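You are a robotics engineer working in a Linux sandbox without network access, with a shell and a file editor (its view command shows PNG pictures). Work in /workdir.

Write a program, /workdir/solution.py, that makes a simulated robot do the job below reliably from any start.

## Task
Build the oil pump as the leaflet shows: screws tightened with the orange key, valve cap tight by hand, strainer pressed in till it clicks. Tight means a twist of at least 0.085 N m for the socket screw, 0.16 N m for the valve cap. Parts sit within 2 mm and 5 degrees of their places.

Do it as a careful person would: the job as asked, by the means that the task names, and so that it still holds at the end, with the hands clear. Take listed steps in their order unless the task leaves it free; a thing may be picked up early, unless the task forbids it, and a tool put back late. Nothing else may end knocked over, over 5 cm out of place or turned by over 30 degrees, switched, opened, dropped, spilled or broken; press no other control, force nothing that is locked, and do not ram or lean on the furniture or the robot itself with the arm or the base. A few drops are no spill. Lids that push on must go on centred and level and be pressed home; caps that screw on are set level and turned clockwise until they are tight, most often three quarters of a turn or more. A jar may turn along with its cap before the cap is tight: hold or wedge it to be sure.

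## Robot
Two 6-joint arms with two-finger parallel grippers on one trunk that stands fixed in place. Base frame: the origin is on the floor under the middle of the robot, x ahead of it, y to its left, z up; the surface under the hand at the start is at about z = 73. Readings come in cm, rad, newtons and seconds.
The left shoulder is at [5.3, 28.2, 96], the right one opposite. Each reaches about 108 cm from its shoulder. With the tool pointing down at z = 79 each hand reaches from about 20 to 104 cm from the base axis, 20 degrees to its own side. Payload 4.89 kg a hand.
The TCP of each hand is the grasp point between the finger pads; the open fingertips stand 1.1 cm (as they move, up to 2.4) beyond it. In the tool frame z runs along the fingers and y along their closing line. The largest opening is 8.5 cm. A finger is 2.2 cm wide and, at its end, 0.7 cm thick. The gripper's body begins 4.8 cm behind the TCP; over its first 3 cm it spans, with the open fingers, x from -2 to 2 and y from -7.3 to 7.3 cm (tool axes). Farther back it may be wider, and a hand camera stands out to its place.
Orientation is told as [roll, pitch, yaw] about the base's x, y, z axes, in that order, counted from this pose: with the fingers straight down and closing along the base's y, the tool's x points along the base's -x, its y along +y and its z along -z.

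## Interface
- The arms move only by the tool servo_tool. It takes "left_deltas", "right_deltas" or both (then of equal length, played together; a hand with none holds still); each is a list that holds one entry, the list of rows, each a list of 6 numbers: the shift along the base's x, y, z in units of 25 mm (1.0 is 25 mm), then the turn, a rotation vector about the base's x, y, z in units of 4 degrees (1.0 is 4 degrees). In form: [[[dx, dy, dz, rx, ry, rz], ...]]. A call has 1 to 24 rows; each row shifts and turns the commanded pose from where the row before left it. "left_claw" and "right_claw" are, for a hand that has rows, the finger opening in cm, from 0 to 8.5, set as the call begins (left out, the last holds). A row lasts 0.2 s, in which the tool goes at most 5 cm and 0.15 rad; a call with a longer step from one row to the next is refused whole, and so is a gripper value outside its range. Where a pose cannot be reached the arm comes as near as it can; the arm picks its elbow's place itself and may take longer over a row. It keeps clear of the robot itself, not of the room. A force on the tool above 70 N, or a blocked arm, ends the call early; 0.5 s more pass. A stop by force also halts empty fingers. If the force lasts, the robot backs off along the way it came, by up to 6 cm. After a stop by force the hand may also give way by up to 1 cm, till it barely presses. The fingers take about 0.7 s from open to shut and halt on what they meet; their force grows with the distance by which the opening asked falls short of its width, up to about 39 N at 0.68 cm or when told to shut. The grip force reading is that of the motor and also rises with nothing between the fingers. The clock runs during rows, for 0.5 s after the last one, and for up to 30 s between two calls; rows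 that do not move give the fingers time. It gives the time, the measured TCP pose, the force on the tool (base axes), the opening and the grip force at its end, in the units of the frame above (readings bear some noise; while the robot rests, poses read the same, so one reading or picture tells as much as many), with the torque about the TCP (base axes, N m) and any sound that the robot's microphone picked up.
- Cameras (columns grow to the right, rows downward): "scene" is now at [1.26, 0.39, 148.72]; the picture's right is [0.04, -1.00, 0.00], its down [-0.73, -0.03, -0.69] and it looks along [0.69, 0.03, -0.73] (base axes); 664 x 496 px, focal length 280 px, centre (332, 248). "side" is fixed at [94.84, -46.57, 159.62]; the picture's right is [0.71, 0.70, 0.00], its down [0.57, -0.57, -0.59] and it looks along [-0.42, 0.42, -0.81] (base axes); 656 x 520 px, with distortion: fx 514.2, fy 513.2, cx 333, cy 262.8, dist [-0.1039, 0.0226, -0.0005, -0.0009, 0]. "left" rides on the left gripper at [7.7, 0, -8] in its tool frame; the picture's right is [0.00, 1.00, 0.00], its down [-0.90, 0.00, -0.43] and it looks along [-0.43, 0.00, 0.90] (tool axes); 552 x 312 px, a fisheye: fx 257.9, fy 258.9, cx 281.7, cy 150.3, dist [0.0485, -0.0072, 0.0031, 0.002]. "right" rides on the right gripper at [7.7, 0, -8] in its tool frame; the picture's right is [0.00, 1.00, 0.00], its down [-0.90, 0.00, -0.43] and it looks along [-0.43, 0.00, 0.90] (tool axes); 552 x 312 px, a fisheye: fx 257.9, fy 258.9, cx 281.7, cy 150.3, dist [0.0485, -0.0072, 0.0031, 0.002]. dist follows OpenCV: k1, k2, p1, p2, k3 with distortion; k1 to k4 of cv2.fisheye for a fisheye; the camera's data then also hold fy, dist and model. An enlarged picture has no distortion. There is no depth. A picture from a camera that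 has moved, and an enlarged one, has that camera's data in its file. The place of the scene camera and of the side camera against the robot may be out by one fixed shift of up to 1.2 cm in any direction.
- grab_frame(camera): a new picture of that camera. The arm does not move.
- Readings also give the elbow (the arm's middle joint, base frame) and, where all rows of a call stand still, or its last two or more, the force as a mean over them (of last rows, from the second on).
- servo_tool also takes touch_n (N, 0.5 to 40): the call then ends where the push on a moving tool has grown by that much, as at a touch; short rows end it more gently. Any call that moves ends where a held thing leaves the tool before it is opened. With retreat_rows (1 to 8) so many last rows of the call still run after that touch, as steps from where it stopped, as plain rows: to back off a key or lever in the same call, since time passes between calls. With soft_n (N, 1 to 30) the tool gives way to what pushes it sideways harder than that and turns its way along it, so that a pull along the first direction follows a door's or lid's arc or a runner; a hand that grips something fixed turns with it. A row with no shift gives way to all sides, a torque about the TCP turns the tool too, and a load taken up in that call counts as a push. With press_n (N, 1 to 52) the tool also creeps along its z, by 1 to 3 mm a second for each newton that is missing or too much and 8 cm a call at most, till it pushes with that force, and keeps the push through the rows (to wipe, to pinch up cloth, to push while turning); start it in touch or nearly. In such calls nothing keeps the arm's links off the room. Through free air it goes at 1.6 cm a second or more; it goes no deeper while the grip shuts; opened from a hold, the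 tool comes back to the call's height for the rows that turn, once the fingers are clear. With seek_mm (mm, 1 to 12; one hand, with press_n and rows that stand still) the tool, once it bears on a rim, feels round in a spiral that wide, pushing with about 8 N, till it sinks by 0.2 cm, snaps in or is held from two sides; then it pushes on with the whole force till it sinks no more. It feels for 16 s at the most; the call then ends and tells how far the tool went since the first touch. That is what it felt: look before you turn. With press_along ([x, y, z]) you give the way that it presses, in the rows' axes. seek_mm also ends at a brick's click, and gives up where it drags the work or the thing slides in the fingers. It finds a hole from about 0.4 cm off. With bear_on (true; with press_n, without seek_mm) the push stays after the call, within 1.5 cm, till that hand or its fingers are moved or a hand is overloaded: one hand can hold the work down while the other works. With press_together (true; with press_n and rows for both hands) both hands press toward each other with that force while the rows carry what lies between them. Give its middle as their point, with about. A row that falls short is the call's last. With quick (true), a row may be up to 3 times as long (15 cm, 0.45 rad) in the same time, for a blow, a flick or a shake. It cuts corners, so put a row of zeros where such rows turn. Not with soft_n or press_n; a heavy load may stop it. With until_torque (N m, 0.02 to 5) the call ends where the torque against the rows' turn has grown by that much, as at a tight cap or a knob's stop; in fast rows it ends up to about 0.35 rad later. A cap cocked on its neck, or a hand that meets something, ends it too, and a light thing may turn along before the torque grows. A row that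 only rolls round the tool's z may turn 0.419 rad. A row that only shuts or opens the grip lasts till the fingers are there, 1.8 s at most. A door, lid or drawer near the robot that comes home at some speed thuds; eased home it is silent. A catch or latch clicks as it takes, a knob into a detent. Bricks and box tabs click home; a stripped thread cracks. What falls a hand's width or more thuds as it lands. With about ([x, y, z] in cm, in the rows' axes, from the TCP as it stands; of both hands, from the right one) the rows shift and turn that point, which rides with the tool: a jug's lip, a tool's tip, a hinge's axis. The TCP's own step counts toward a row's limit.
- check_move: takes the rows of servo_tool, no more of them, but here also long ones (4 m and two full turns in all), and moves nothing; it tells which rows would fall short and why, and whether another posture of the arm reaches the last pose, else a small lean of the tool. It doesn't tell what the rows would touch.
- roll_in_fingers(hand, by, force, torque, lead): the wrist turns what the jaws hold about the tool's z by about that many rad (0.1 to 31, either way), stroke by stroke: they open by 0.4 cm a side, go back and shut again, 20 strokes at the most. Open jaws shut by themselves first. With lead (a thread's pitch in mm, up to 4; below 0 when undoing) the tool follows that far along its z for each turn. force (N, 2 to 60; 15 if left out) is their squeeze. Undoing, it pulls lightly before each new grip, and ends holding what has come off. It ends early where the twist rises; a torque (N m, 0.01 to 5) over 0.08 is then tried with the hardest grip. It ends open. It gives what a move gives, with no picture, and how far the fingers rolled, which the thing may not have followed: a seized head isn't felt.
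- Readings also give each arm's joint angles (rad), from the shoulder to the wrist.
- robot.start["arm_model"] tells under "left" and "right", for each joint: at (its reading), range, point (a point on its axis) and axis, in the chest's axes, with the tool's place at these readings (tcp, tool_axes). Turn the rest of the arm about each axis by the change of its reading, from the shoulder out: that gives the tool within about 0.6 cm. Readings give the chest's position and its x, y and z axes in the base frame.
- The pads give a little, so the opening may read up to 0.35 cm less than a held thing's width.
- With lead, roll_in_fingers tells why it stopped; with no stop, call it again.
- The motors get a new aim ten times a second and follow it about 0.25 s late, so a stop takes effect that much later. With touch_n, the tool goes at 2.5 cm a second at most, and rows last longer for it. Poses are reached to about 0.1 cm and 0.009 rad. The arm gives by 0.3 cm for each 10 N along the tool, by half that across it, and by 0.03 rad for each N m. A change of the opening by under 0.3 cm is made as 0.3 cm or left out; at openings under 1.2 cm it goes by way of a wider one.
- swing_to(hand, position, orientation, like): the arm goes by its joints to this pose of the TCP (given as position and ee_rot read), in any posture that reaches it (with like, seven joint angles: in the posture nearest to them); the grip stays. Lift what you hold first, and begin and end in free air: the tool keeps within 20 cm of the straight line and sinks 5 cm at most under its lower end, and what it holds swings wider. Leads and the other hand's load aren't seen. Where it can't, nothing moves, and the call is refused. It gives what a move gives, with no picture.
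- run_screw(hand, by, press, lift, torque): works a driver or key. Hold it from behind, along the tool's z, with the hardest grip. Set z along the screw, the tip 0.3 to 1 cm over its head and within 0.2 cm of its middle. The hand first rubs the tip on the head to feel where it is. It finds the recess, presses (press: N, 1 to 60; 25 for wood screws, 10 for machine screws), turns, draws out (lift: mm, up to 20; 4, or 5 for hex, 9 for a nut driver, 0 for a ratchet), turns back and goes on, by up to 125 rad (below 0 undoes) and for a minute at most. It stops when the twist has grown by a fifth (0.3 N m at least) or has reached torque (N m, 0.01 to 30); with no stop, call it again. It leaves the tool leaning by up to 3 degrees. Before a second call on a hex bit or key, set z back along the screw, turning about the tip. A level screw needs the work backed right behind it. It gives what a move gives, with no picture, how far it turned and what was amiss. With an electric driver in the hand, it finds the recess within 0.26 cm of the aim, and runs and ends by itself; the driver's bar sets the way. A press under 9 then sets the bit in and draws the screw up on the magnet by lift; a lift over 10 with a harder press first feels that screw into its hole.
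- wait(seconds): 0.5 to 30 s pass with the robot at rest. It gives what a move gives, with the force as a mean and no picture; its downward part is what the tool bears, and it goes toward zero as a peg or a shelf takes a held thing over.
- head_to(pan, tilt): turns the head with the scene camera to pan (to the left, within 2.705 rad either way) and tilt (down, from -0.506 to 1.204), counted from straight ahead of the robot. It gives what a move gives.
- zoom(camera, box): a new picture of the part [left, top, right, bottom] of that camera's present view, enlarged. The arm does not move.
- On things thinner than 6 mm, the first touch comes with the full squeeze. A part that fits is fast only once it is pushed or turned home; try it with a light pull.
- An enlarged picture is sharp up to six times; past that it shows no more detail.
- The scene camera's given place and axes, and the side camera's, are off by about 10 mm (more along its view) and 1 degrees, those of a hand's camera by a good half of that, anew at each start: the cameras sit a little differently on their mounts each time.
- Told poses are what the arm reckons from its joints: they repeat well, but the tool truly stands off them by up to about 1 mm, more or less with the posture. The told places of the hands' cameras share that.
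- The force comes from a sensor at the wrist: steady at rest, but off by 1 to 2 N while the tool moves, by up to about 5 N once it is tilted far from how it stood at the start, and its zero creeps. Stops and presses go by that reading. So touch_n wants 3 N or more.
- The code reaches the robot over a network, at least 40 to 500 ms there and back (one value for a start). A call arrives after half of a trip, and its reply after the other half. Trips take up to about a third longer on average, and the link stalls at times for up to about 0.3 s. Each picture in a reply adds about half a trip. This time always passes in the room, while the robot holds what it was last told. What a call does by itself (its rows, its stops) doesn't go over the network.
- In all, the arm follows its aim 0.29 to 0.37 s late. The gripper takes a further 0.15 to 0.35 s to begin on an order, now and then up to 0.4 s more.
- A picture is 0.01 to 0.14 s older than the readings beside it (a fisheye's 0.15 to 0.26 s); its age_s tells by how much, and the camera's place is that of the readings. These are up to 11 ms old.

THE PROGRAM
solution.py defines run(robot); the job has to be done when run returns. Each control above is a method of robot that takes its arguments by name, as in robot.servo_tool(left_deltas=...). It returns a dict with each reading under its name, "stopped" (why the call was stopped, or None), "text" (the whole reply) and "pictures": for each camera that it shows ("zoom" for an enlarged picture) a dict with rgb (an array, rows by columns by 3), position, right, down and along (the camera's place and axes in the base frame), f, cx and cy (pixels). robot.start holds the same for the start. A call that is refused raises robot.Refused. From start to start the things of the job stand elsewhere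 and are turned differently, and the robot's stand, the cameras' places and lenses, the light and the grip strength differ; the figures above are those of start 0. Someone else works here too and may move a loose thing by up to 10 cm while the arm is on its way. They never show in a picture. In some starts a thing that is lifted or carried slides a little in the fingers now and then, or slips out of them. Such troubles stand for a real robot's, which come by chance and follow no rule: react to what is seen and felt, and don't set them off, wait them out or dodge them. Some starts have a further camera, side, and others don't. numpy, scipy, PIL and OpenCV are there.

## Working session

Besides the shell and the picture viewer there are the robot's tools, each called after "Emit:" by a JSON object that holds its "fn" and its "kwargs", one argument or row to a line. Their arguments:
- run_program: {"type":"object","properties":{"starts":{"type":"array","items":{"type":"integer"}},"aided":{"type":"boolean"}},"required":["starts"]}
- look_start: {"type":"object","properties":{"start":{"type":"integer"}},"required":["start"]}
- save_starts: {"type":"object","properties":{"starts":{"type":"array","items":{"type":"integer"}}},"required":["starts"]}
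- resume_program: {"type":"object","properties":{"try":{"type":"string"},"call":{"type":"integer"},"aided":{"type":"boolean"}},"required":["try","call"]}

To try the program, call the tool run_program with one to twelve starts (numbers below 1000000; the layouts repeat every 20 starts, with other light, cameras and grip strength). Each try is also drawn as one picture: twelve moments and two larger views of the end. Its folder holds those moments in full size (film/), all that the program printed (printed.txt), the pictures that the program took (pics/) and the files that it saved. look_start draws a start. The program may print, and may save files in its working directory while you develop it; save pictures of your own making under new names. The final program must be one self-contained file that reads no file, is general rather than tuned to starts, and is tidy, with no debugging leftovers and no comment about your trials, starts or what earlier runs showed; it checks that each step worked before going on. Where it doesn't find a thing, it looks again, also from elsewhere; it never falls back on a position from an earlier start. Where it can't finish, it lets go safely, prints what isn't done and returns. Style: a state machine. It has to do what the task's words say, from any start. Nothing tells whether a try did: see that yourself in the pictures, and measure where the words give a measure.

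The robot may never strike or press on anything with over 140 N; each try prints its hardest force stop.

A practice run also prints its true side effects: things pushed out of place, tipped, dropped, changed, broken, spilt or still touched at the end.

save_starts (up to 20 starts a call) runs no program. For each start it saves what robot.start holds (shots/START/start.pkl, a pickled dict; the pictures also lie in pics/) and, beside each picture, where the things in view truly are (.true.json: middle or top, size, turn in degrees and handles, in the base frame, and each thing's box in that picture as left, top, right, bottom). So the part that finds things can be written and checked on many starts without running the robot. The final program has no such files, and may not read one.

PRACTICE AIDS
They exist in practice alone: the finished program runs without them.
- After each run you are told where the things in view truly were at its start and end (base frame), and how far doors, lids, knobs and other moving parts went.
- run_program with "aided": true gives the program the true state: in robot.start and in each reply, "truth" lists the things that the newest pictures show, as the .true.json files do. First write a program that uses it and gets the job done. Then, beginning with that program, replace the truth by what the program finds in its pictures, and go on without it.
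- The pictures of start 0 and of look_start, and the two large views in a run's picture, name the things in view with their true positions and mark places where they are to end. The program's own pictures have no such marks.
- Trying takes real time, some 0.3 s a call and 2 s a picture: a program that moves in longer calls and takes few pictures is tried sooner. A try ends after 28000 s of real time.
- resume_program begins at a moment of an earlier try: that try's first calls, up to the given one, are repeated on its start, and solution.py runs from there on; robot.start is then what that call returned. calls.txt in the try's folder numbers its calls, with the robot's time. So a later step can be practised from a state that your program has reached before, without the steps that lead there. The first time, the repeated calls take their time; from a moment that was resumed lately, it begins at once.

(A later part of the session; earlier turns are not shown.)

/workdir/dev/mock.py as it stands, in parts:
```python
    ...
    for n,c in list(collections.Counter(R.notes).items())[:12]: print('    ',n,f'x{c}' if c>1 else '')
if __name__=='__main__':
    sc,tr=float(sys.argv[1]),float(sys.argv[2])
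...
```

```bash
cd /workdir; cat src/f_bench.py
```

```text
# --------------------------------------------------------------------- bench

TABLE_TOP = 73.0
CRUISE = TABLE_TOP + 9.0
LINE_OF_SIGHT = unit((0, -0.2, 1))


def tilted(yaw=0.0, pitch=0.0, roll=0.0):
    """Tool axes turned so from straight down; a pitch above zero points the fingers back at the robot."""
    return rot(yaw * Z) @ rot(pitch * Y) @ rot(roll * X) @ HAND_DOWN


def raised(body):
    """A board or the pump without the plate that it stands on."""
    return Body(Shape(body.shape.solids[1:]), body.T)


class Bench:
    """Knows what stands where, and gets the arms and their cameras round it."""

    def __init__(self, robot):
        self.link = Link(robot)
        self.left, self.right = self.arms = Arm(self.link, 'left'), Arm(self.link, 'right')
        self.things = {}
        self.fitted = {}

    def other(self, arm):
        return self.right if arm is self.left else self.left

    def arms_for(self, point):
        """Both arms, the one on the point's side first."""
        return self.arms if point[1] > 0 else self.arms[::-1]

    @property
    def middle(self):
        """The place on the table midway between the boards."""
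        return (self.things['gear board'].T[:3, 3] + self.things['cover board'].T[:3, 3]) / 2

    def place(self, name, body):
        """Notes where a thing is; the pump takes its fitted parts along, and the cover's board its post."""
        self.things[name] = body
        if name == 'pump':
            self.things.update({part: local.at(body.T @ local.T) for part, local in self.fitted.items()})
        if name == 'cover board':
            self.things['post'] = Body(KEY_POST, body.T @ KEY_POST_ON_BOARD)

    def around(self, point, within, without=()):
        return [body for name, body in self.things.items() if name not in without and body.distance(point) < within]

    # ---- keeping clear

    def clearance(self, points, without=(), limit=3.0):
        """How far each point is from the things on the bench, counted up to the limit."""
        flat = points.reshape(-1, 3)
        room, centre = np.full(len(flat), limit), flat.mean(0)
        for body in self.around(centre, np.linalg.norm(flat - centre, axis=1).max() + limit, without):
            local = apply(inv(body.T), flat)
            near = ((local > body.shape.low - limit) & (local < body.shape.high + limit)).all(1)
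            room[near] = np.minimum(room[near], body.shape.distance(local[near]))
        return room.reshape(points.shape[:-1])

    def room(self, arm, T, opening=None, without=(), loaded=True, alone=False):
        """The least room, up to 3 cm, that the arm with what it holds has at a tool pose."""
        links = arm.links(T)
        if links is None:
            return -np.inf
        points, radii = hand_balls(round(arm.opening if opening is None else opening, 1))
        room = min(3.0, (self.clearance(apply(T, points), without, 3.6) - radii).min(),
                   (self.clearance(links[0], without, 9.0) - links[1]).min())
        if loaded and arm.load:
            room = min(room, self.clearance(apply(T @ arm.load.T, arm.load.shape.surface(0.5)), without).min())
        return room if alone else min(room, self.room_between(arm, T, self.other(arm).pose, opening))

    def room_between(self, arm, T, other_T, opening=None):
        """The least room between the two arms at these tool poses."""
        other, opening = self.other(arm), round(arm.opening if opening is None else opening, 1)
        hands = Body(hand_shape(opening), T), Body(hand_shape(other.opening), other_T)
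        links, gaps = (arm.links(T), other.links(other_T)), [3.0]
        for balls, hand in zip(links, hands[::-1]):
            if balls:
                gaps.append((hand.distance(balls[0]) - balls[1]).min())
        if all(links):
            (mine, my_radii), (others, other_radii) = links
            gaps.append((np.linalg.norm(mine[:, None] - others, axis=2) - my_radii[:, None] - other_radii).min())
        if np.linalg.norm(T[:3, 3] - other_T[:3, 3]) < 35:
            points, radii = hand_balls(opening)
            gaps.append((hands[1].distance(apply(T, points)) - radii).min())
        return float(min(gaps))

    # ---- moving

    def lowest(self, arm, T):
        """The height of the lowest point of the hand and its load at a tool pose."""
        hand = apply(T, hand_balls(round(arm.opening, 1))[0])[:, 2].min()
        return min(hand, arm.load.at(T @ arm.load.T).bottom) if arm.load else hand

    def exits(self, arm, end):
        """Clear ways, as lists of poses, from a tool pose up to where the hand passes over all the parts."""
        least = max(self.room(arm, end), -3.0)
        least = min(0.7 * least, least, 1.2) - 0.08
        for back, aside in ((0, 0), (5, 0), (10, 0), (0, 3), (0, 7), (4, 4), (16, 0)):
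            for azimuth in spread(0, 2 * np.pi, 0.8) if aside else [0]:
                out = moved(end @ shift(z=-back), aside * bearing(azimuth))
                way = [out] * bool(back or aside)
                rise = CRUISE - self.lowest(arm, out)
                while rise < 26 and self.room(arm, moved(out, max(rise, 0) * Z)) < 1.25:
                    rise = max(rise, 0) + 2
                way += [moved(out, rise * Z)] * bool(rise > 0)
                if rise < 26 and self.clear(arm, [end, *way], least):
                    yield way

    def clear(self, arm, corners, least):
        """Whether the arm keeps so much room along the straight lines between tool poses."""
        return all(self.room(arm, T) > least for a, b in itertools.pairwise(corners) for T in arm.between(a, b, 1.5))

    def ways(self, arm, start, goal, low):
        """Clear ways between two tool poses, by their corners; unless low, they pass over all the parts."""
        least = min(self.room(arm, start), self.room(arm, goal))
        near = np.linalg.norm((goal - start)[:2, 3]) < 2.5 and turn_between(start, goal) < 0.5
        if (low or near) and self.clear(arm, [start, goal], min(0.7 * least, least, 1.2) - 0.08):
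            yield [start, goal]
        outs, ins = ([way for way in itertools.islice(self.exits(arm, end), 2)] for end in (start, goal))
        for out, into in itertools.product(outs, ins):
            a, b = [start, *out][-1], [goal, *into][-1]
            top = max(a[2, 3], b[2, 3])
            detours = [[]] + [[moved(T, (top + rise - T[2, 3]) * Z) for T in (a, b)] for rise in (0, 4, 9, 16)]
            for height, rise in itertools.product((96, 106), (0, 6)):
                front = arm.posed((42, (start[1, 3] + goal[1, 3]) / 2, height))
                detours.append([moved(a, rise * Z), front, moved(b, rise * Z)])
            detours += [[a @ shift(z=-first), b @ shift(z=-last)] for first, last in ((0, 8), (8, 0), (8, 8), (14, 14))]
            for detour in detours:
                if self.clear(arm, [a, *detour, b], 1.1):
                    yield [start, *out, *detour, *into[::-1], goal]

    def route(self, arm, start, goal, low=False):
        """A clear path from one tool pose to another, or None."""
        corners = self.room(arm, goal) >= 0 and next(self.ways(arm, start, goal, low), None)
        if not corners:
            return None
        legs = [(a, b) for a, b in itertools.pairwise(corners) if np.abs(a - b).max() > 1e-6]
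        return [T for a, b in legs for T in arm.between(a, b) + [b]] or [goal]

    def travel(self, arm, goal, opening=None, low=False):
        """Takes the arm through free air to a tool pose."""
        if opening is not None and abs(opening - arm.opening) > 0.25:
            self.set_opening(arm, opening)
        for _ in range(3):
            path = self.route(arm, arm.pose, goal, low)
            if path or any(True for _ in self.exits(arm, arm.pose)) and self.room(arm, arm.pose) > 0:
                break
            self.wriggle(arm)
        if not path:
            raise NoWay(f'the {arm.side} arm finds no clear way')
        self.follow(arm, path)

    def wriggle(self, arm):
        """Makes the small move that gains most room for an arm that is hemmed in or at the end of its reach."""
        start, spin = arm.pose, np.clip(arm.spin(arm.pose), 0.2 - SPIN_LIMIT, SPIN_LIMIT - 0.2)
        position, along = start[:3, 3], start[:3, 2]
        for far, lean in ((2.5, 0.25), (5, 0.5), (9, 0.9)):
            options = [arm.posed(position + far * way, along - down * Z, spin)
                       for down in (0, lean) for way in (0 * Z, -along, Z, X, -X, Y, -Y)]
            goal = max(options, key=lambda T: self.room(arm, T) + max(self.room(arm, halfway(start, T)), -3))
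            if self.room(arm, goal) > 0:
                break
        self.creep(arm, goal, 10)

    def set_opening(self, arm, opening):
        """Opens or shuts the empty fingers, after rising to where they have room for it."""
        if min(self.room(arm, arm.pose, width) for width in (opening, (opening + arm.opening) / 2)) < 0.3:
            for way in itertools.islice(self.exits(arm, arm.pose), 1):
                path = [T for a, b in itertools.pairwise([arm.pose, *way]) for T in arm.between(a, b) + [b]]
                if path:
                    self.follow(arm, path)
        arm.grip(opening)

    def follow(self, arm, path):
        stopped = self.link.play({arm: path})['stopped']
        if stopped:
            raise Setback(f'the {arm.side} arm was stopped: {stopped}')
        if np.linalg.norm(arm.pose[:3, 3] - path[-1][:3, 3]) > 0.6:
            raise NoWay(f'the {arm.side} arm fell short')

    def creep(self, arm, goal, touch, stride=0.5):
        """Moves straight and slowly to a tool pose or till the tool meets something; returns how far it falls short."""
        short = np.inf
        for _ in range(3):
            stopped = self.link.play({arm: arm.between(arm.pose, goal, stride, 0.04)}, touch_n=touch)['stopped']
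            before, short = short, float(np.linalg.norm(arm.pose[:3, 3] - goal[:3, 3]))
            if arm.load and (arm.opening < 0.15 or 'left the tool' in (stopped or '')):
                raise Setback(f'the load has slipped from the {arm.side} hand')
            if not stopped or short < 0.12 or short > before - 0.1:
                break
        return short

    def rest(self, arm):
        """Sends the arm out of the way."""
        if np.linalg.norm((arm.pose - arm.home)[:3, 3]) > 2:
            self.travel(arm, arm.home)

    # ---- looking

    def station(self, arm, eye, axes):
        """The tool pose, with these axes, that puts the arm's camera at the eye."""
        return pose(axes, eye - axes @ arm.camera[:3, 3])

    def facing(self, arm, target, distance, axes):
        """The tool pose, with these axes, from which the camera sees the target clear of the fingers."""
        return self.station(arm, target - distance * axes @ arm.camera[:3, :3] @ LINE_OF_SIGHT, axes)

    def vantage(self, arm, target, sides, near):
        """A free tool pose, turned much like near, that sees the target from the first side that it can; or None."""
        sight = frame(arm.camera[:3, :3] @ LINE_OF_SIGHT)
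        for side, far in itertools.product(sides, (24, 29)):
            rolls = [frame(-side) @ rot(roll * Z) @ sight.T for roll in spread(0, 2 * np.pi, 0.4)]
            for axes in sorted(rolls, key=lambda axes: turn_between(axes, near))[:7]:
                T = self.facing(arm, target, far, axes)
                if self.room(arm, T) > 2:
                    return T
        return None

    def close_looks(self, arm, body, radius):
        """Pictures of a body from three sides, or none if the arm cannot get there."""
        target, points = body.middle, apply(body.T, body.shape.surface(0.6))
        blockers = [other for other in self.around(target, 20) if other.distance(target) > 0.3]
        options = []
        for yaw, pitch, roll in ((0, 0, 0), (0, -0.3, 0), (0, 0, 0.35), (0, -0.3, 0.35), (0.9, 0, 0), (-0.9, 0, 0),
                                 (0, 0.35, 0), (0, -0.6, 0), (0, 0, -0.35)):
            axes = tilted(yaw, pitch, roll)
            for far, (back, aside) in itertools.product(
                    (21, 26), ((0.1, 0), (0.55, 0.3), (0.55, -0.3), (0.15, 0.4), (0.15, -0.4))):
                eye = target + far * axes @ unit((back, aside, -1))
                T = self.station(arm, eye, axes)
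                if self.room(arm, T, FULL_OPEN, alone=True) > 1.5:
                    hidden = np.mean(np.any([other.hides(points, eye, -0.02) for other in blockers], 0))
                    options.append((T, unit(eye - target),
                                    far / 30 + 2 * hidden + 0.3 * (abs(yaw) + abs(pitch) + abs(roll))))
            if len(options) > 13:
                break
        if len(options) < 3:
            return []

        def worth(trio):
            a, b, c = (way for _, way, _ in trio)
            return 3 * min(angle(a, b), angle(b, c), angle(a, c), 0.5) - sum(cost for _, _, cost in trio)

        views = []
        self.rest(self.other(arm))
        trio = max(itertools.combinations(options, 3), key=worth)
        spares = sorted((option for option in options if all(option is not other for other in trio)),
                        key=lambda option: option[2])
        for T, _, _ in [*trio, *spares[:5]]:
            if len(views) < 3:
                with contextlib.suppress(NoWay):
                    self.travel(arm, T, FULL_OPEN)
                    views.append(arm.close_view(target, radius))
        return views if len(views) > 1 else []

    def survey(self, arm, centre):
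        """Whole and enlarged pictures of about 50 by 50 cm of the table, from two places."""
        wide, close = [], []
        self.rest(self.other(arm))
        for back, inward, pitch in ((2, -3, 0.2), (18, 7, 0)):
            eye = np.array([centre[0] - back, centre[1] - inward * arm.sign, TABLE_TOP + 43])
            toward = np.array([np.sign(50 - eye[0]), -np.sign(eye[1]), 0])
            options = (self.station(arm, eye + step * toward, tilted(0, pitch)) for step in range(0, 30, 3))
            T = next((T for T in options if self.room(arm, T, FULL_OPEN) > 2), None)
            if T is not None:
                self.travel(arm, T, FULL_OPEN)
                wide.append(arm.wide_view())
                for x, y in itertools.product((-11, 7), (-12, 12)):
                    close.append(arm.close_view(np.array([centre[0] + x, centre[1] + y, TABLE_TOP]), 15))
        return wide, close

    # ---- getting to know the bench

    def overview(self, back):
        """A whole picture of the bench from each hand."""
        goals = {arm: pose(tilted(0, 0.2), (56 - back, 22 * arm.sign, 110 + back)) for arm in self.arms}
        self.link.play({arm: arm.between(arm.pose, goal) for arm, goal in goals.items()},
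                       dict.fromkeys(self.arms, FULL_OPEN), rest=1)
        views = [arm.wide_view() for arm in self.arms]
        for arm, view in zip(self.arms, views):
            arm.white = view.white = mat_colour(view, TABLE_TOP)
        return views

    def spot_pump(self, views):
        """The pump, roughly and perhaps the wrong way round, by its blue plate."""
        plan = Plan(views, TABLE_TOP + 1)
        score, pump = plan.slab(plan.share('blue'), PUMP, spread(0, np.pi, 0.06), TABLE_TOP)
        if score < 0.2:
            raise Setback('the pump is not in sight')
        return pump

    def spot_board(self, name, shape, plan):
        """Notes roughly where a board is: the gears' board lies left of the pump, the cover's right of it."""
        side = (plan.places[..., 1] > self.things['pump'].T[1, 3]) == (shape is GEAR_BOARD)
        score, board = plan.slab(plan.share('wood') * side, shape, spread(-0.6, 0.6, 0.03) - np.pi / 2, TABLE_TOP)
        if score < 0.5:
            raise Setback(f'the {name} is not in sight')
        self.place(name, board)

    def chart(self, views):
        """Finds the boards, the table's edges and the leaflet in whole pictures."""
        plan = Plan(views, TABLE_TOP + 1)
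        xs, ys = plan.places[:, 0, 0], plan.places[0, :, 1]
        self.spot_board('gear board', GEAR_BOARD, plan)
        self.spot_board('cover board', COVER_BOARD, plan)
        x, y, _ = self.middle

        plan = Plan(views, TABLE_TOP)
        mat = plan.share('mat')
        across = ys[ndimage.minimum_filter1d(mat[(xs > x - 30) & (xs < x - 16)].mean(0), 5) > 0.5]
        along = xs[ndimage.minimum_filter1d(mat[:, np.abs(ys - y) < 30].mean(1), 5) > 0.5]
        if not len(across) or not len(along) or across[-1] < y + 40:
            raise Setback('the edges of the table are not in sight')
        table = Block((min(along[0], x - 35), x + 38), (min(across[0], y - 55) - 1, across[-1] + 1),
                      (TABLE_TOP - 4, TABLE_TOP))
        self.things['table'] = Body(Shape([table]), pose())
        self.things['wall'] = Body(Shape([Block((-50, 150), (across[-1] + 2, 150), (0, 250))]), pose())
        self.things['back wall'] = Body(Shape([Block((x + 38, 200), (-150, 150), (0, 250))]), pose())

        paper = plan.share('paper') * (xs > x + 10)[:, None] * (np.abs(ys - y) < 50) > 0.5
        paper = ndimage.binary_opening(ndimage.binary_closing(paper, np.ones((1, 9))), np.ones((2, 25)))
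        foot = np.argmax(paper.sum(1) * plan.STEP > 25)
        if foot:
            run = np.convolve(paper[foot:foot + 4].any(0), np.ones(int(42 / plan.STEP)), 'same')
            origin = xs[foot], ys[run == run.max()].mean(), TABLE_TOP
            self.things['leaflet'] = Body(LEAFLET, pose(rot(LEAFLET_LEAN * Y), origin))

    def refine_board(self, name, views):
        self.place(name, fit(self.things[name], views, 0.8, give=(1, 1, 0.02, 1e-4, 1e-4, 0.05))[0])

    def calibrate(self, arm):
        """Finds how the arm's camera truly sits, and where the pump is; returns the camera's correction."""
        pump = self.things['pump']
        target, views = apply(pump.T, FACE * Z), []
        self.rest(self.other(arm))
        for yaw, pitch, roll, far in ((0, 0.1, 0, 25), (-1.1, 0, 0, 21), (0, -0.3, 0, 24), (1.1, 0, 0, 21),
                                      (0, 0.4, 0, 21), (0, 0, -0.35 * arm.sign, 22), (0, 0, 0.3 * arm.sign, 22)):
            options = (self.facing(arm, target, far + more, tilted(yaw, pitch, roll)) for more in (0, 3, 6))
            T = next((T for T in options if self.room(arm, T, FULL_OPEN) > 2.5), None)
            if T is not None:
                self.travel(arm, T, FULL_OPEN)
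                views.append(arm.close_view(target, 9 if views else 11.5))
        if len(views) < 5:
            raise Setback(f'the {arm.side} camera cannot get round the pump')
        found = []
        for half_turn in (0, np.pi):
            start = pump.at(pump.T @ pose(rot(half_turn * Z)))
            seen, _ = max((fit(start.at(moved(start.T, (x, y, 0))), views[:1], 0.7, give=(1, 1, 1, 0.01, 0.01, 0.1))
                           for x in (-1, 0, 1) for y in (-1, 0, 1)), key=lambda pair: pair[1])
            for share in (0, 0.5, 1):
                x, y = (seen.T + share * (start.T - seen.T))[:2, 3]
                guess = seen.at(pose(rot(heading(seen.T) * Z), (x, y, TABLE_TOP)))
                first = inv(views[0].T) @ guess.T @ inv(seen.T) @ views[0].T
                placed, error, _ = calibrate(guess, [view.corrected(first) for view in views], 1.0)
                placed, rest, agree = calibrate(placed, [view.corrected(first @ error) for view in views], 0.25)
                found.append((agree, placed, first @ error @ rest))
        agree, placed, error = max(found, key=lambda trio: trio[0])
        worst = min(fit(placed, [view.corrected(error)], 0.1, give=(1e-3,) * 6)[1] for view in views)
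        if agree < 0.5 or worst < 0.3:
            raise Setback(f'the {arm.side} camera does not make out the pump')
        self.place('pump', placed)
        arm.mount_error = arm.mount_error @ error
        return error

    def find_post(self, arm):
        """Finds the key's post anew after its board has been moved."""
        wide, close = self.survey(arm, self.things['cover board'].middle)
        self.spot_board('cover board', COVER_BOARD, Plan(wide, TABLE_TOP + 1))
        self.refine_board('cover board', close)

    def find_pump(self, arm):
        """Finds the pump anew after it has been moved."""
        self.rest(self.other(arm))
        self.travel(arm, pose(tilted(0, 0.2), (self.middle[0] - 14, self.middle[1] + 6 * arm.sign, 106)), FULL_OPEN)
        rough = self.spot_pump([arm.wide_view()])
        views = [arm.close_view(rough.middle, 13)]
        guesses = [rough.at(moved(rough.T, (x, y, 0)) @ pose(rot(turn * Z)))
                   for x, y, turn in itertools.product((-1, 0, 1), (-1, 0, 1), (0, np.pi))]
        found = [fit(guess, views, 0.7, [part.at(guess.T @ part.T) for part in self.fitted.values()],
                     give=(1, 1, 0.03, 1e-4, 1e-4, 0.1)) for guess in guesses]
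        pump, agree = max(found, key=lambda pair: pair[1])
        if agree < 0.45:
            raise Setback('the pump cannot be made out')
        self.place('pump', pump)
```

```bash
cd /workdir; mkdir -p keep/018; for s in 111 114 103 110 118 119; do mv runs/018_start$s/pics keep/018/p$s; done; ls keep/018/p111 | grep png | awk -F_ '$1>=622 && $1<=760' | tr '\n' ' '; cat keep/018/p111/$(ls keep/018/p111 | grep json | sed -n 250p)
```

```text
622_zoom.png 628_zoom.png 629_zoom.png 631_zoom.png 632_zoom.png 637_zoom.png 638_zoom.png 640_zoom.png 641_zoom.png 647_zoom.png 648_zoom.png 650_zoom.png 651_zoom.png 653_zoom.png 655_zoom.png 656_zoom.png 658_zoom.png 660_zoom.png 661_zoom.png 663_zoom.png 664_zoom.png 670_zoom.png 671_zoom.png 673_zoom.png 674_zoom.png 680_zoom.png 681_zoom.png 683_zoom.png 684_zoom.png 692_zoom.png 693_zoom.png 696_zoom.png 698_zoom.png 700_zoom.png 703_zoom.png 705_zoom.png 707_zoom.png 710_zoom.png 718_zoom.png 719_zoom.png 722_zoom.png 724_zoom.png 726_zoom.png 729_zoom.png 731_zoom.png 733_zoom.png 736_zoom.png 745_zoom.png 746_zoom.png 749_zoom.png 751_zoom.png 753_zoom.png 756_zoom.png 758_zoom.png 760_zoom.png {"position": [58.46, 5.44, 97.81], "right": [-0.5875, 0.8091, -0.0063], "down": [0.7281, 0.5321, 0.4322], "along": [0.353, 0.2494, -0.9017], "f": 389.2, "cx": 290.4, "cy": 246.5, "age_s": 0.239}
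```

```bash
cd /workdir; cat src/c_vision.py; sed -n 1,222p src/d_arm.py
```

```text
# -------------------------------------------------------------------- vision

# Each stuff's log(red / green) and log(blue / green), counted from the mat's, and how widely these scatter.
HUES = {'mat': (0, 0, 0.04, 0.04), 'wood': (0.34, -0.23, 0.06, 0.08), 'shade': (0.46, -0.42, 0.07, 0.09),
        'blue': (-0.06, 0.25, 0.06, 0.07), 'steel': (0.14, 0.06, 0.055, 0.1), 'brass': (0.45, -0.95, 0.16, 0.25),
        'green': (-0.4, -0.22, 0.12, 0.1), 'red': (1.1, -0.08, 0.3, 0.13), 'orange': (0.9, -0.78, 0.1, 0.2),
        'yellow': (0.27, -1.25, 0.05, 0.25)}


class View:
    """A picture with the pose and lens of its camera; hand is the gripper that may block it."""

    def __init__(self, rgb, T, f, centre, white, fisheye=None, hand=None):
        self.rgb, self.T, self.f, self.centre = rgb, T, f, np.asarray(centre, float)
        self.white, self.fisheye, self.hand = white, fisheye, hand
        self._tones, self._stuffs = None, None

    @property
    def eye(self):
        return self.T[:3, 3]

    @property
    def tones(self):
        """The picture, smoothed, with the shadows lifted."""
        if self._tones is None:
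            self._tones = cv2.GaussianBlur(np.sqrt((self.rgb + np.float32(4)) / np.float32(259)), (0, 0), 0.9)
        return self._tones

    def likeness(self, stuff):
        """For each pixel, how likely it shows this stuff."""
        if self._stuffs is None:
            logs = np.log((cv2.GaussianBlur(self.rgb.astype(np.float32), (0, 0), 0.9) + 3) / np.float32(self.white))
            red, green, blue = cv2.split(logs)
            odds = {name: (1 + (((red - green - u) / du) ** 2 + ((blue - green - v) / dv) ** 2) / 6) ** -4
                    / (du * dv) ** 0.5 for name, (u, v, du, dv) in HUES.items()}
            total = sum(odds.values())
            share = {name: value / total for name, value in odds.items()}
            share['wood'] += share.pop('shade')
            around = ndimage.percentile_filter(cv2.resize(green, (32, 32), interpolation=cv2.INTER_AREA), 60, 13)
            lighter = green - cv2.resize(around, green.shape[::-1])
            dark, bright = np.clip((-lighter - 0.35) / 0.4, 0, 1), np.clip((lighter - 0.25) / 0.3, 0, 1)
            share['black'] = dark * (share['steel'] + share['blue'] + 0.4 * (share['mat'] + share['wood']))
            share['paper'] = share['steel'] * (green > -0.1)
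            share['steel'] *= 1 - 0.6 * dark - 0.6 * bright
            share['grey'] = np.minimum(share['steel'] + share['black'], 1)
            self._stuffs = {name: (255 * value).astype(np.uint8) for name, value in share.items()}
        return self._stuffs[stuff] / np.float32(255)

    def silhouette(self, bodies):
        """A mask of the pixels that the bodies cover."""
        mask = np.zeros(self.rgb.shape[:2], np.uint8)
        for body in bodies:
            for solid in body.shape.solids:
                points = apply(body.T, solid.surface(0.3 * np.linalg.norm(solid.high - solid.low)))
                points = points[apply(inv(self.T), points)[:, 2] > 1]
                if len(points) > 2:
                    corners = np.clip(self.project(points), -4000, 4000).round().astype(np.int32)
                    cv2.fillConvexPoly(mask, cv2.convexHull(corners), 1)
        return mask

    def corrected(self, error):
        """The same picture, with its camera moved by error in the camera's own frame."""
        view = copy.copy(self)
        view.T = self.T @ error
        return view

    def relative_to(self, T):
        """The same picture, with its camera told in the frame T."""
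        hand = self.hand and self.hand.at(inv(T) @ self.hand.T)
        return View(self.rgb, inv(T) @ self.T, self.f, self.centre, self.white, self.fisheye, hand)

    def project(self, points):
        c = apply(inv(self.T), points)
        if self.fisheye is None:
            flat = c[..., :2] / np.maximum(c[..., 2:], 1e-3)
        else:
            off = np.maximum(np.hypot(c[..., 0], c[..., 1]), 1e-9)
            a = np.arctan2(off, c[..., 2])
            flat = c[..., :2] * (a * np.polyval([*self.fisheye[::-1], 1], a * a) / off)[..., None]
        return flat * self.f + self.centre - 0.5

    def within(self, pixels, border=2):
        height, width = self.rgb.shape[:2]
        return ((pixels >= border) & (pixels < (width - 1 - border, height - 1 - border))).all(-1)

    def shows(self, points, blockers=()):
        """Which points lie in the picture with nothing in front of them."""
        seen = self.within(self.project(points))
        for body in [*blockers, *filter(None, [self.hand])]:
            if seen.any():
                seen[seen] = ~body.hides(points[seen], self.eye, 0.03)
        return seen

    def sample(self, image, pixels):
        pixels = np.clip(pixels, -9, 9999).astype(np.float32)
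        return cv2.remap(image, pixels[..., 0], pixels[..., 1], cv2.INTER_LINEAR, borderMode=cv2.BORDER_REPLICATE)

    def outline(self, body, blockers=()):
        """The body's visible edge points and tangents, in its own frame."""
        points, tangents = body.shape.outline(apply(inv(body.T), self.eye))
        seen = self.shows(apply(body.T, points), blockers)
        return points[seen], tangents[seen]

    def edge_offsets(self, points, tangents, reach):
        """For edge points of a model: how far (cm) the nearest edge of the picture lies across each.

        Returns the offsets, a weight for each, and the directions in space that they are measured along.
        """
        rays = points - self.eye
        across = unit(np.cross(tangents, rays))
        pixels = self.project(points)
        along = unit(self.project(points + 0.01 * tangents) - pixels)
        normal = along[:, ::-1] * (1, -1)
        scale = ((self.project(points + 0.01 * across) - pixels) * normal).sum(1) / 0.01
        span = int(np.clip(reach * np.median(np.abs(scale)), 2.5, 60)) + 3
        steps = np.arange(-span, span + 1)
        line = pixels[:, None] + normal[:, None] * steps[:, None]
        before, on, after = (self.sample(self.tones, line + k * along[:, None]) for k in (-1.5, 0, 1.5))
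        mean = (before + on + after) / 3
        slope = np.linalg.norm(mean[:, 2:] - mean[:, :-2], axis=2) / 2
        sideways = np.linalg.norm(after - before, axis=2)[:, 2:-2] / 3
        left, mid, right = slope[:, :-2], slope[:, 1:-1], slope[:, 2:]
        quality = (mid >= left) * (mid > right) * (sideways < 0.7 * mid) * mid ** 2 / (mid ** 2 + 0.011 ** 2)
        best = (quality * (1 + 8 * mid) * np.exp(-(steps[2:-2] / (span - 2)) ** 2 * 1.5)).argmax(1)
        left, mid, right, quality = (a[np.arange(len(best)), best] for a in (left, mid, right, quality))
        found = steps[2:-2][best] + np.clip(0.5 * (left - right) / np.minimum(left - 2 * mid + right, -1e-9), -0.5, 0.5)
        usable = self.within(pixels) & (np.abs(scale) > 1e-3)
        return found / np.where(usable, scale, 1), quality * usable, across


def robust_step(jacobian, offsets, weights, tolerance, stiffness, pull):
    """The least-squares step that heeds only the offsets that agree, held back by a spring."""
    step = np.zeros(jacobian.shape[1])
    for width in (2.0, 1.4, 1.0):
        w = weights / (1 + ((offsets - jacobian @ step) / (width * tolerance)) ** 2) ** 2 / (3 * tolerance) ** 2
        step = np.linalg.solve((jacobian.T * w) @ jacobian + stiffness, (jacobian.T * w) @ offsets + pull)
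    return step


def reaches(first, last=0.05):
    """Search widths that narrow from the first to the last."""
    return [*np.geomspace(first, last, int(np.log(max(first / last, 1)) / np.log(1.4)) + 2), last]


def fit(body, views, slack, blockers=(), give=(1, 1, 1, 0.5, 0.5, 0.5), axes=np.eye(3), about=None):
    """Moves a body till its edges lie on those of the pictures; returns it and the share of edges that agree.

    slack is how far it may be off. give tells, for shifts along and turns about the axes, how far the
    given pose is in doubt.
    """
    about = body.shape.middle if about is None else about
    T, total, outlines = body.T, np.zeros(6), []
    stiffness = np.diag(np.asarray(give, float) ** -2)
    finest = max(0.04, 2.2 * min(np.linalg.norm(v.eye - body.middle) / v.f for v in views))
    agree = 0.0
    for index, reach in enumerate(reaches(max(slack, finest), finest)):
        if index % 3 == 0:
            outlines = [(view, *view.outline(body.at(T), blockers)) for view in views]
        centre, rows = apply(T, about), []
        for view, points, tangents in outlines:
            if len(points):
                points = apply(T, points)
                offsets, weights, across = view.edge_offsets(points, tangents @ T[:3, :3].T, reach)
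                rows.append((np.hstack([across @ axes, np.cross(points - centre, across) @ axes]), offsets, weights))
        if not rows:
            return body, 0.0
        jacobian, offsets, weights = joined(rows)
        step = robust_step(jacobian, offsets, weights, 0.4 * reach, stiffness, -stiffness @ total)
        total += step
        T = moved(turned(T, axes @ step[3:], centre), axes @ step[:3])
        agree = float(np.mean(weights * np.exp(-((offsets - jacobian @ step) / (0.7 * reach)) ** 2)))
    return body.at(T), agree


def calibrate(pump, views, slack, blockers=()):
    """Finds the pump's pose together with the error of the camera's mount; returns both and the agreement."""
    T, error, total = pump.T, np.eye(4), np.zeros(10)
    stiffness = np.diag(np.array([1, 1, 0.15, 0.1, 0.5, 0.5, 0.5, 0.015, 0.015, 0.015]) ** -2.0)
    told, views = views, [view.corrected(error) for view in views]
    outlines = [view.outline(pump, blockers) for view in views]
    for reach in reaches(slack, 0.07) + [0.07] * 2:
        rows = []
        for view, (points, tangents) in zip(views, outlines):
            if not len(points):
                return pump, np.eye(4), 0.0
            points = apply(T, points)
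            offsets, weights, across = view.edge_offsets(points, tangents @ T[:3, :3].T, reach)
            rows.append((np.hstack([across, np.cross(points - T[:3, 3], across)[:, 2:], -across @ view.T[:3, :3],
                                    -np.cross(points - view.eye, across) @ view.T[:3, :3]]), offsets, weights))
        jacobian, offsets, weights = joined(rows)
        step = robust_step(jacobian, offsets, weights, 0.4 * reach, stiffness, -stiffness @ total)
        total += step
        T = moved(turned(T, step[3] * Z, T[:3, 3]), step[:3])
        error = error @ pose(rot(step[7:]), step[4:7])
        for view, first in zip(views, told):
            view.T = first.T @ error
    return pump.at(T), error, float(np.mean(weights * np.exp(-((offsets - jacobian @ step) / 0.05) ** 2)))


# ---------------------------------------------------------------------- arms

HAND_DOWN = np.diag([-1.0, 1.0, -1.0])
FULL_OPEN = 8.5
PAD_HALF_WIDTH = 1.1
SPIN_LIMIT = 2.98
STANDOFF = 3.5


def fingertip(opening):
    """How far the fingertips stand beyond the TCP."""
    return np.sqrt(5.71 ** 2 - (opening / 2 - 0.5) ** 2) - 3.25


def hand_shape(opening, camera=True):
    """The gripper, with or without its camera, in the tool frame."""
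    half, tip = opening / 2, fingertip(opening)
    solids = [Post(4.0, -24.0, -7.8), Block((-2.0, 2.0), (-4.2, 4.2), (-7.8, -4.8))]
    solids += [Block((3.5, 9.8), (-2.3, 2.3), (-11.0, -6.6))] * camera
    for inner, outer, wide, z0, z1 in ((0.0, 0.72, PAD_HALF_WIDTH, tip - 3.75, tip),
                                       (0.7, 1.4, 0.8, tip - 3.75, tip - 0.58),
                                       (1.4, 2.0, 0.8, tip - 3.75, tip - 2.4),
                                       (-0.1, 3.3, 1.95, tip - 6.0, tip - 3.7),
                                       (-1.0, 5.6 - 0.6 * half, 1.95, -9.5, tip - 6.0)):
        for sign in (-1, 1):
            solids.append(Block((-wide, wide), sorted((sign * (half + inner), sign * (half + outer))), (z0, z1)))
    return Shape(solids)


@functools.lru_cache(None)
def finger_ends(opening):
    """A few points on the outer edges of the fingertips."""
    pads = grid(np.linspace(-1, 1, 6) * PAD_HALF_WIDTH, (0, 0.72), [0])
    sides = grid((-PAD_HALF_WIDTH, PAD_HALF_WIDTH), (0, 0.72), (-0.5, -1.0))
    backs = grid(np.linspace(-0.8, 0.8, 4), [1.4], [-0.58])
    points = np.concatenate([p.reshape(-1, 3) for p in (pads, sides, backs)]) + (0, opening / 2, fingertip(opening))
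    return np.concatenate([points, points * (1, -1, 1)])


@functools.lru_cache(None)
def hand_balls(opening):
    """Balls (centres, radii) that cover the outside of the hand, finely so at the fingertips."""
    pieces = []
    for solid in hand_shape(opening).solids:
        step, radius = (0.3, 0.0) if solid.low[2] > -3.2 else (0.8, 0.15) if solid.low[2] > -10 else (1.6, 0.6)
        points = solid.surface(step)
        pieces.append((points, np.full(len(points), radius)))
    return joined(pieces)


class Link:
    """The connection to the robot; keeps the newest readings and counts the clicks heard."""

    def __init__(self, robot):
        self.robot, self.readings, self.clicks = robot, dict(robot.start), 0

    def call(self, control, **arguments):
        try:
            reply = getattr(self.robot, control)(**arguments)
        except self.robot.Refused as refusal:
            raise Setback(f'{control} was refused: {refusal}') from refusal
        self.readings.update(reply)
        sounds = reply['text'].partition('heard:')[2].partition('\n')[0]
        self.clicks += 'snap' in sounds or 'click' in sounds
        return reply

    def play(self, paths, claws=None, rest=0, **options):
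        """Leads arms through their lists of tool poses, one pose a row; returns the last reply."""
        rows = {}
        for arm, path in paths.items():
            poses = [arm.pose] + list(path)
            rows[arm] = [[*((b[:3, 3] - a[:3, 3]) / 2.5), *(np.degrees(rotvec(b[:3, :3] @ a[:3, :3].T)) / 4)]
                         for a, b in zip(poses, poses[1:])]
        count = max(map(len, rows.values())) + rest
        for first in range(0, count, 24):
            arguments = dict(options)
            for arm, steps in rows.items():
                padded = steps + [[0.0] * 6] * (count - len(steps))
                arguments[arm.side + '_deltas'] = [np.array(padded[first:first + 24]).tolist()]
                if first == 0 and (claws or {}).get(arm) is not None:
                    arguments[arm.side + '_claw'] = float(np.clip(claws[arm], 0, FULL_OPEN))
            reply = self.call('servo_tool', **arguments)
            if reply['stopped'] or 'out of reach' in reply['text']:
                break
        return reply


class Arm:
    """One arm: its readings, its kinematics and its camera."""

    def __init__(self, link, side):
        self.link, self.side = link, side
        self.sign = 1 if side == 'left' else -1
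        self.mount_error = np.eye(4)
        self.white = np.ones(3)
        self.load, self.load_width = None, 0.0
        lens = link.robot.start['pictures'][side]
        self.told_mount = inv(self.pose) @ pose(frame(lens['along'], lens['right']), lens['position'])
        model = link.readings['arm_model'][side]
        point, across, tool = np.array(model['point']), np.array(model['axis'][1]), np.array(model['tool_axes'])[:, 2]
        flat = point - np.outer((point - point[0]) @ across, across)
        self.shoulder = point[0] + link.readings['chest position']
        self.upper_arm = np.linalg.norm(flat[3] - flat[1])
        self.forearm = np.linalg.norm(flat[4] - flat[3])
        self.side_offset = (point[5] - point[0]) @ across
        self.hand_length = (model['tcp'] - point[5]) @ tool
        self.wrist_length = np.linalg.norm(model['tcp'] - self.hand_length * tool - point[5])
        self.home = self.posed((40, 30 * self.sign - 4, 102))

    def reading(self, name):
        return np.array(self.link.readings[f'{self.side}_{name}'])

    @property
    def pose(self):
        return pose(Rotation.from_euler('xyz', self.reading('ee_rot')).as_matrix() @ HAND_DOWN,
                    self.reading('position'))

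    @property
    def opening(self):
        return float(self.reading('width'))

    @property
    def holds(self):
        """Whether the fingers are still shut on the load."""
        return bool(self.load) and abs(self.opening - self.load_width) < 0.3

    @property
    def held(self):
        """The load, where it is in the room."""
        return self.load.at(self.pose @ self.load.T)

    @property
    def fingers(self):
        return Body(hand_shape(self.opening, False), self.pose)

    def slid_load(self, x=0.0, z=0.0, tilts=0.0):
        """The load in the tool frame after sliding between the pads, and tilting by so many small steps."""
        tilt = tilts * min(0.22, 0.6 / self.load.shape.reach)
        return self.load.at(shift(x, 0, z) @ turned(self.load.T, tilt * Y, (fingertip(self.opening) - 0.5) * Z))

    @property
    def camera(self):
        """The camera's pose in the tool frame."""
        return self.told_mount @ self.mount_error

    def wrist(self, position, along):
        """The wrist's centre, the normal of the arm's plane and the axis of the middle wrist joint."""
        centre = position - self.hand_length * along
        out = centre - self.shoulder
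        pan = np.arctan2(out[1], out[0]) - np.arcsin(np.clip(self.side_offset / np.hypot(*out[:2]), -1, 1))
        across = bearing(pan + np.pi / 2)
        return centre, across, unit(np.cross(along, across))

    def spin(self, T):
        """The angle of the last joint at this tool pose."""
        forward = self.wrist(T[:3, 3], T[:3, 2])[2]
        return float(np.arctan2(T[:3, 1] @ -forward, T[:3, 0] @ -forward))

    def posed(self, position, along=-Z, spin=0.0):
        """The tool pose with the fingers along a direction and the last joint at an angle."""
        position, along = np.asarray(position, float), unit(along)
        return pose(frame(along, -self.wrist(position, along)[2]) @ rot(-spin * Z), position)

    def links(self, T):
        """Balls (centres, radii) that enclose the forearm and wrist, or None where T is out of reach."""
        centre, across, forward = self.wrist(T[:3, 3], T[:3, 2])
        inner = centre - self.wrist_length * forward
        outer = inner - self.side_offset * across
        span = outer - self.shoulder
        far = np.linalg.norm(span)
        ahead = np.cross(across, Z)
        if (not 22 < far < 0.97 * (self.upper_arm + self.forearm) or span @ ahead < 12 or forward @ ahead < -0.3
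                or np.hypot(*centre[:2]) < 23 or abs(T[:3, 2] @ across) > 0.93 or abs(self.spin(T)) > SPIN_LIMIT):
            return None
        run = (self.upper_arm ** 2 - self.forearm ** 2 + far ** 2) / (2 * far)
        elbow = self.shoulder + (run * span + np.sqrt(self.upper_arm ** 2 - run ** 2) * np.cross(span, across)) / far
        centres = np.concatenate([np.linspace(elbow, outer, 8), np.linspace(outer, inner, 4)[1:],
                                  np.linspace(inner, centre, 4)[1:], [centre - 2 * T[:3, 2]]])
        return centres, np.full(len(centres), 6.0)

    def between(self, start, goal, stride=4.2, turn=0.135):
        """Tool poses, a row apart, that lead straight from start to goal without overrunning the last joint."""
        spins = self.spin(start), self.spin(goal)
        swing = angle(start[:3, 2], goal[:3, 2]) + abs(spins[1] - spins[0])
        count = int(max(1, np.linalg.norm(goal[:3, 3] - start[:3, 3]) / stride + 0.999, 0.7 * swing / turn))
        while True:
            path = [self.posed((1 - t) * start[:3, 3] + t * goal[:3, 3], (1 - t) * start[:3, 2] + t * goal[:3, 2],
                               (1 - t) * spins[0] + t * spins[1]) for t in np.arange(1, count + 1) / count]
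            largest = max(map(turn_between, [start] + path, path))
            if largest <= turn * 1.05 or count > 90:
                return path
            count = int(count * largest / turn) + 1

    def grip(self, opening, rows=1):
        self.link.play({self: []}, {self: opening}, rest=rows)
        return self.opening

    def picture(self, reply, name):
        picture = reply['pictures'][name]
        told = pose(frame(picture['along'], picture['right']), picture['position'])
        return View(picture['rgb'], told @ self.mount_error, picture['f'], (picture['cx'], picture['cy']),
                    self.white, picture.get('dist'), self.fingers)

    def wide_view(self):
        return self.picture(self.link.call('grab_frame', camera=self.side), self.side)

    def close_view(self, point, radius):
        """An enlarged picture of what lies within the radius of a point."""
        lens = self.link.robot.start['pictures'][self.side]
        whole = View(lens['rgb'], self.pose @ self.camera, lens['f'], (lens['cx'], lens['cy']),
                     self.white, lens['dist'])
        half = float(np.clip(lens['f'] * radius / np.linalg.norm(point - whole.eye), 46, 150))
        height, width = lens['rgb'].shape[:2]
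        u, v = np.clip(whole.project(point), half, (width - half, height - half))
        box = [int(u - half), int(v - half), int(u + half), int(v + half)]
        return self.picture(self.link.call('zoom', camera=self.side, box=box), 'zoom')

    def load_view(self, holder, error=(0, 0, 0)):
        """An enlarged picture of what a hand holds, told in that hand's tool frame; things show shifted by error."""
        return self.close_view(holder.held.middle, holder.load.shape.reach + 2).relative_to(moved(holder.pose, error))
```

```bash
cd /workdir; cat > dev/sheet.py <<'E'
import sys,cv2,numpy as np,glob
def sheet(d,ns,out,w=300,cols=5):
    ims=[]
    for n in ns:
        f=glob.glob(f'{d}/{int(n):03d}_*.png')
        if not f: continue
        im=cv2.imread(f[0]); im=cv2.resize(im,(w,int(w*im.shape[0]/im.shape[1])),interpolation=cv2.INTER_AREA)
        c=np.zeros((w,w,3),np.uint8); c[:min(w,im.shape[0])]=im[:w]
        cv2.putText(c,str(n),(3,16),0,0.55,(0,255,255),1); ims.append(c)
    while len(ims)%cols: ims.append(np.zeros((w,w,3),np.uint8))
    cv2.imwrite(out,np.vstack([np.hstack(ims[i:i+cols]) for i in range(0,len(ims),cols)]))
if __name__=='__main__': sheet(sys.argv[1],sys.argv[2:],'/tmp/sheet.png')
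E
python3 dev/sheet.py keep/018/p111 692 693 696 698 700 718 719 722 724 726 745 746 749 751 753 $(ls keep/018/p111 | grep png | awk -F_ '$1>762 && $1<=790{print $1}' | head -5)
```

```text
(no output)
```

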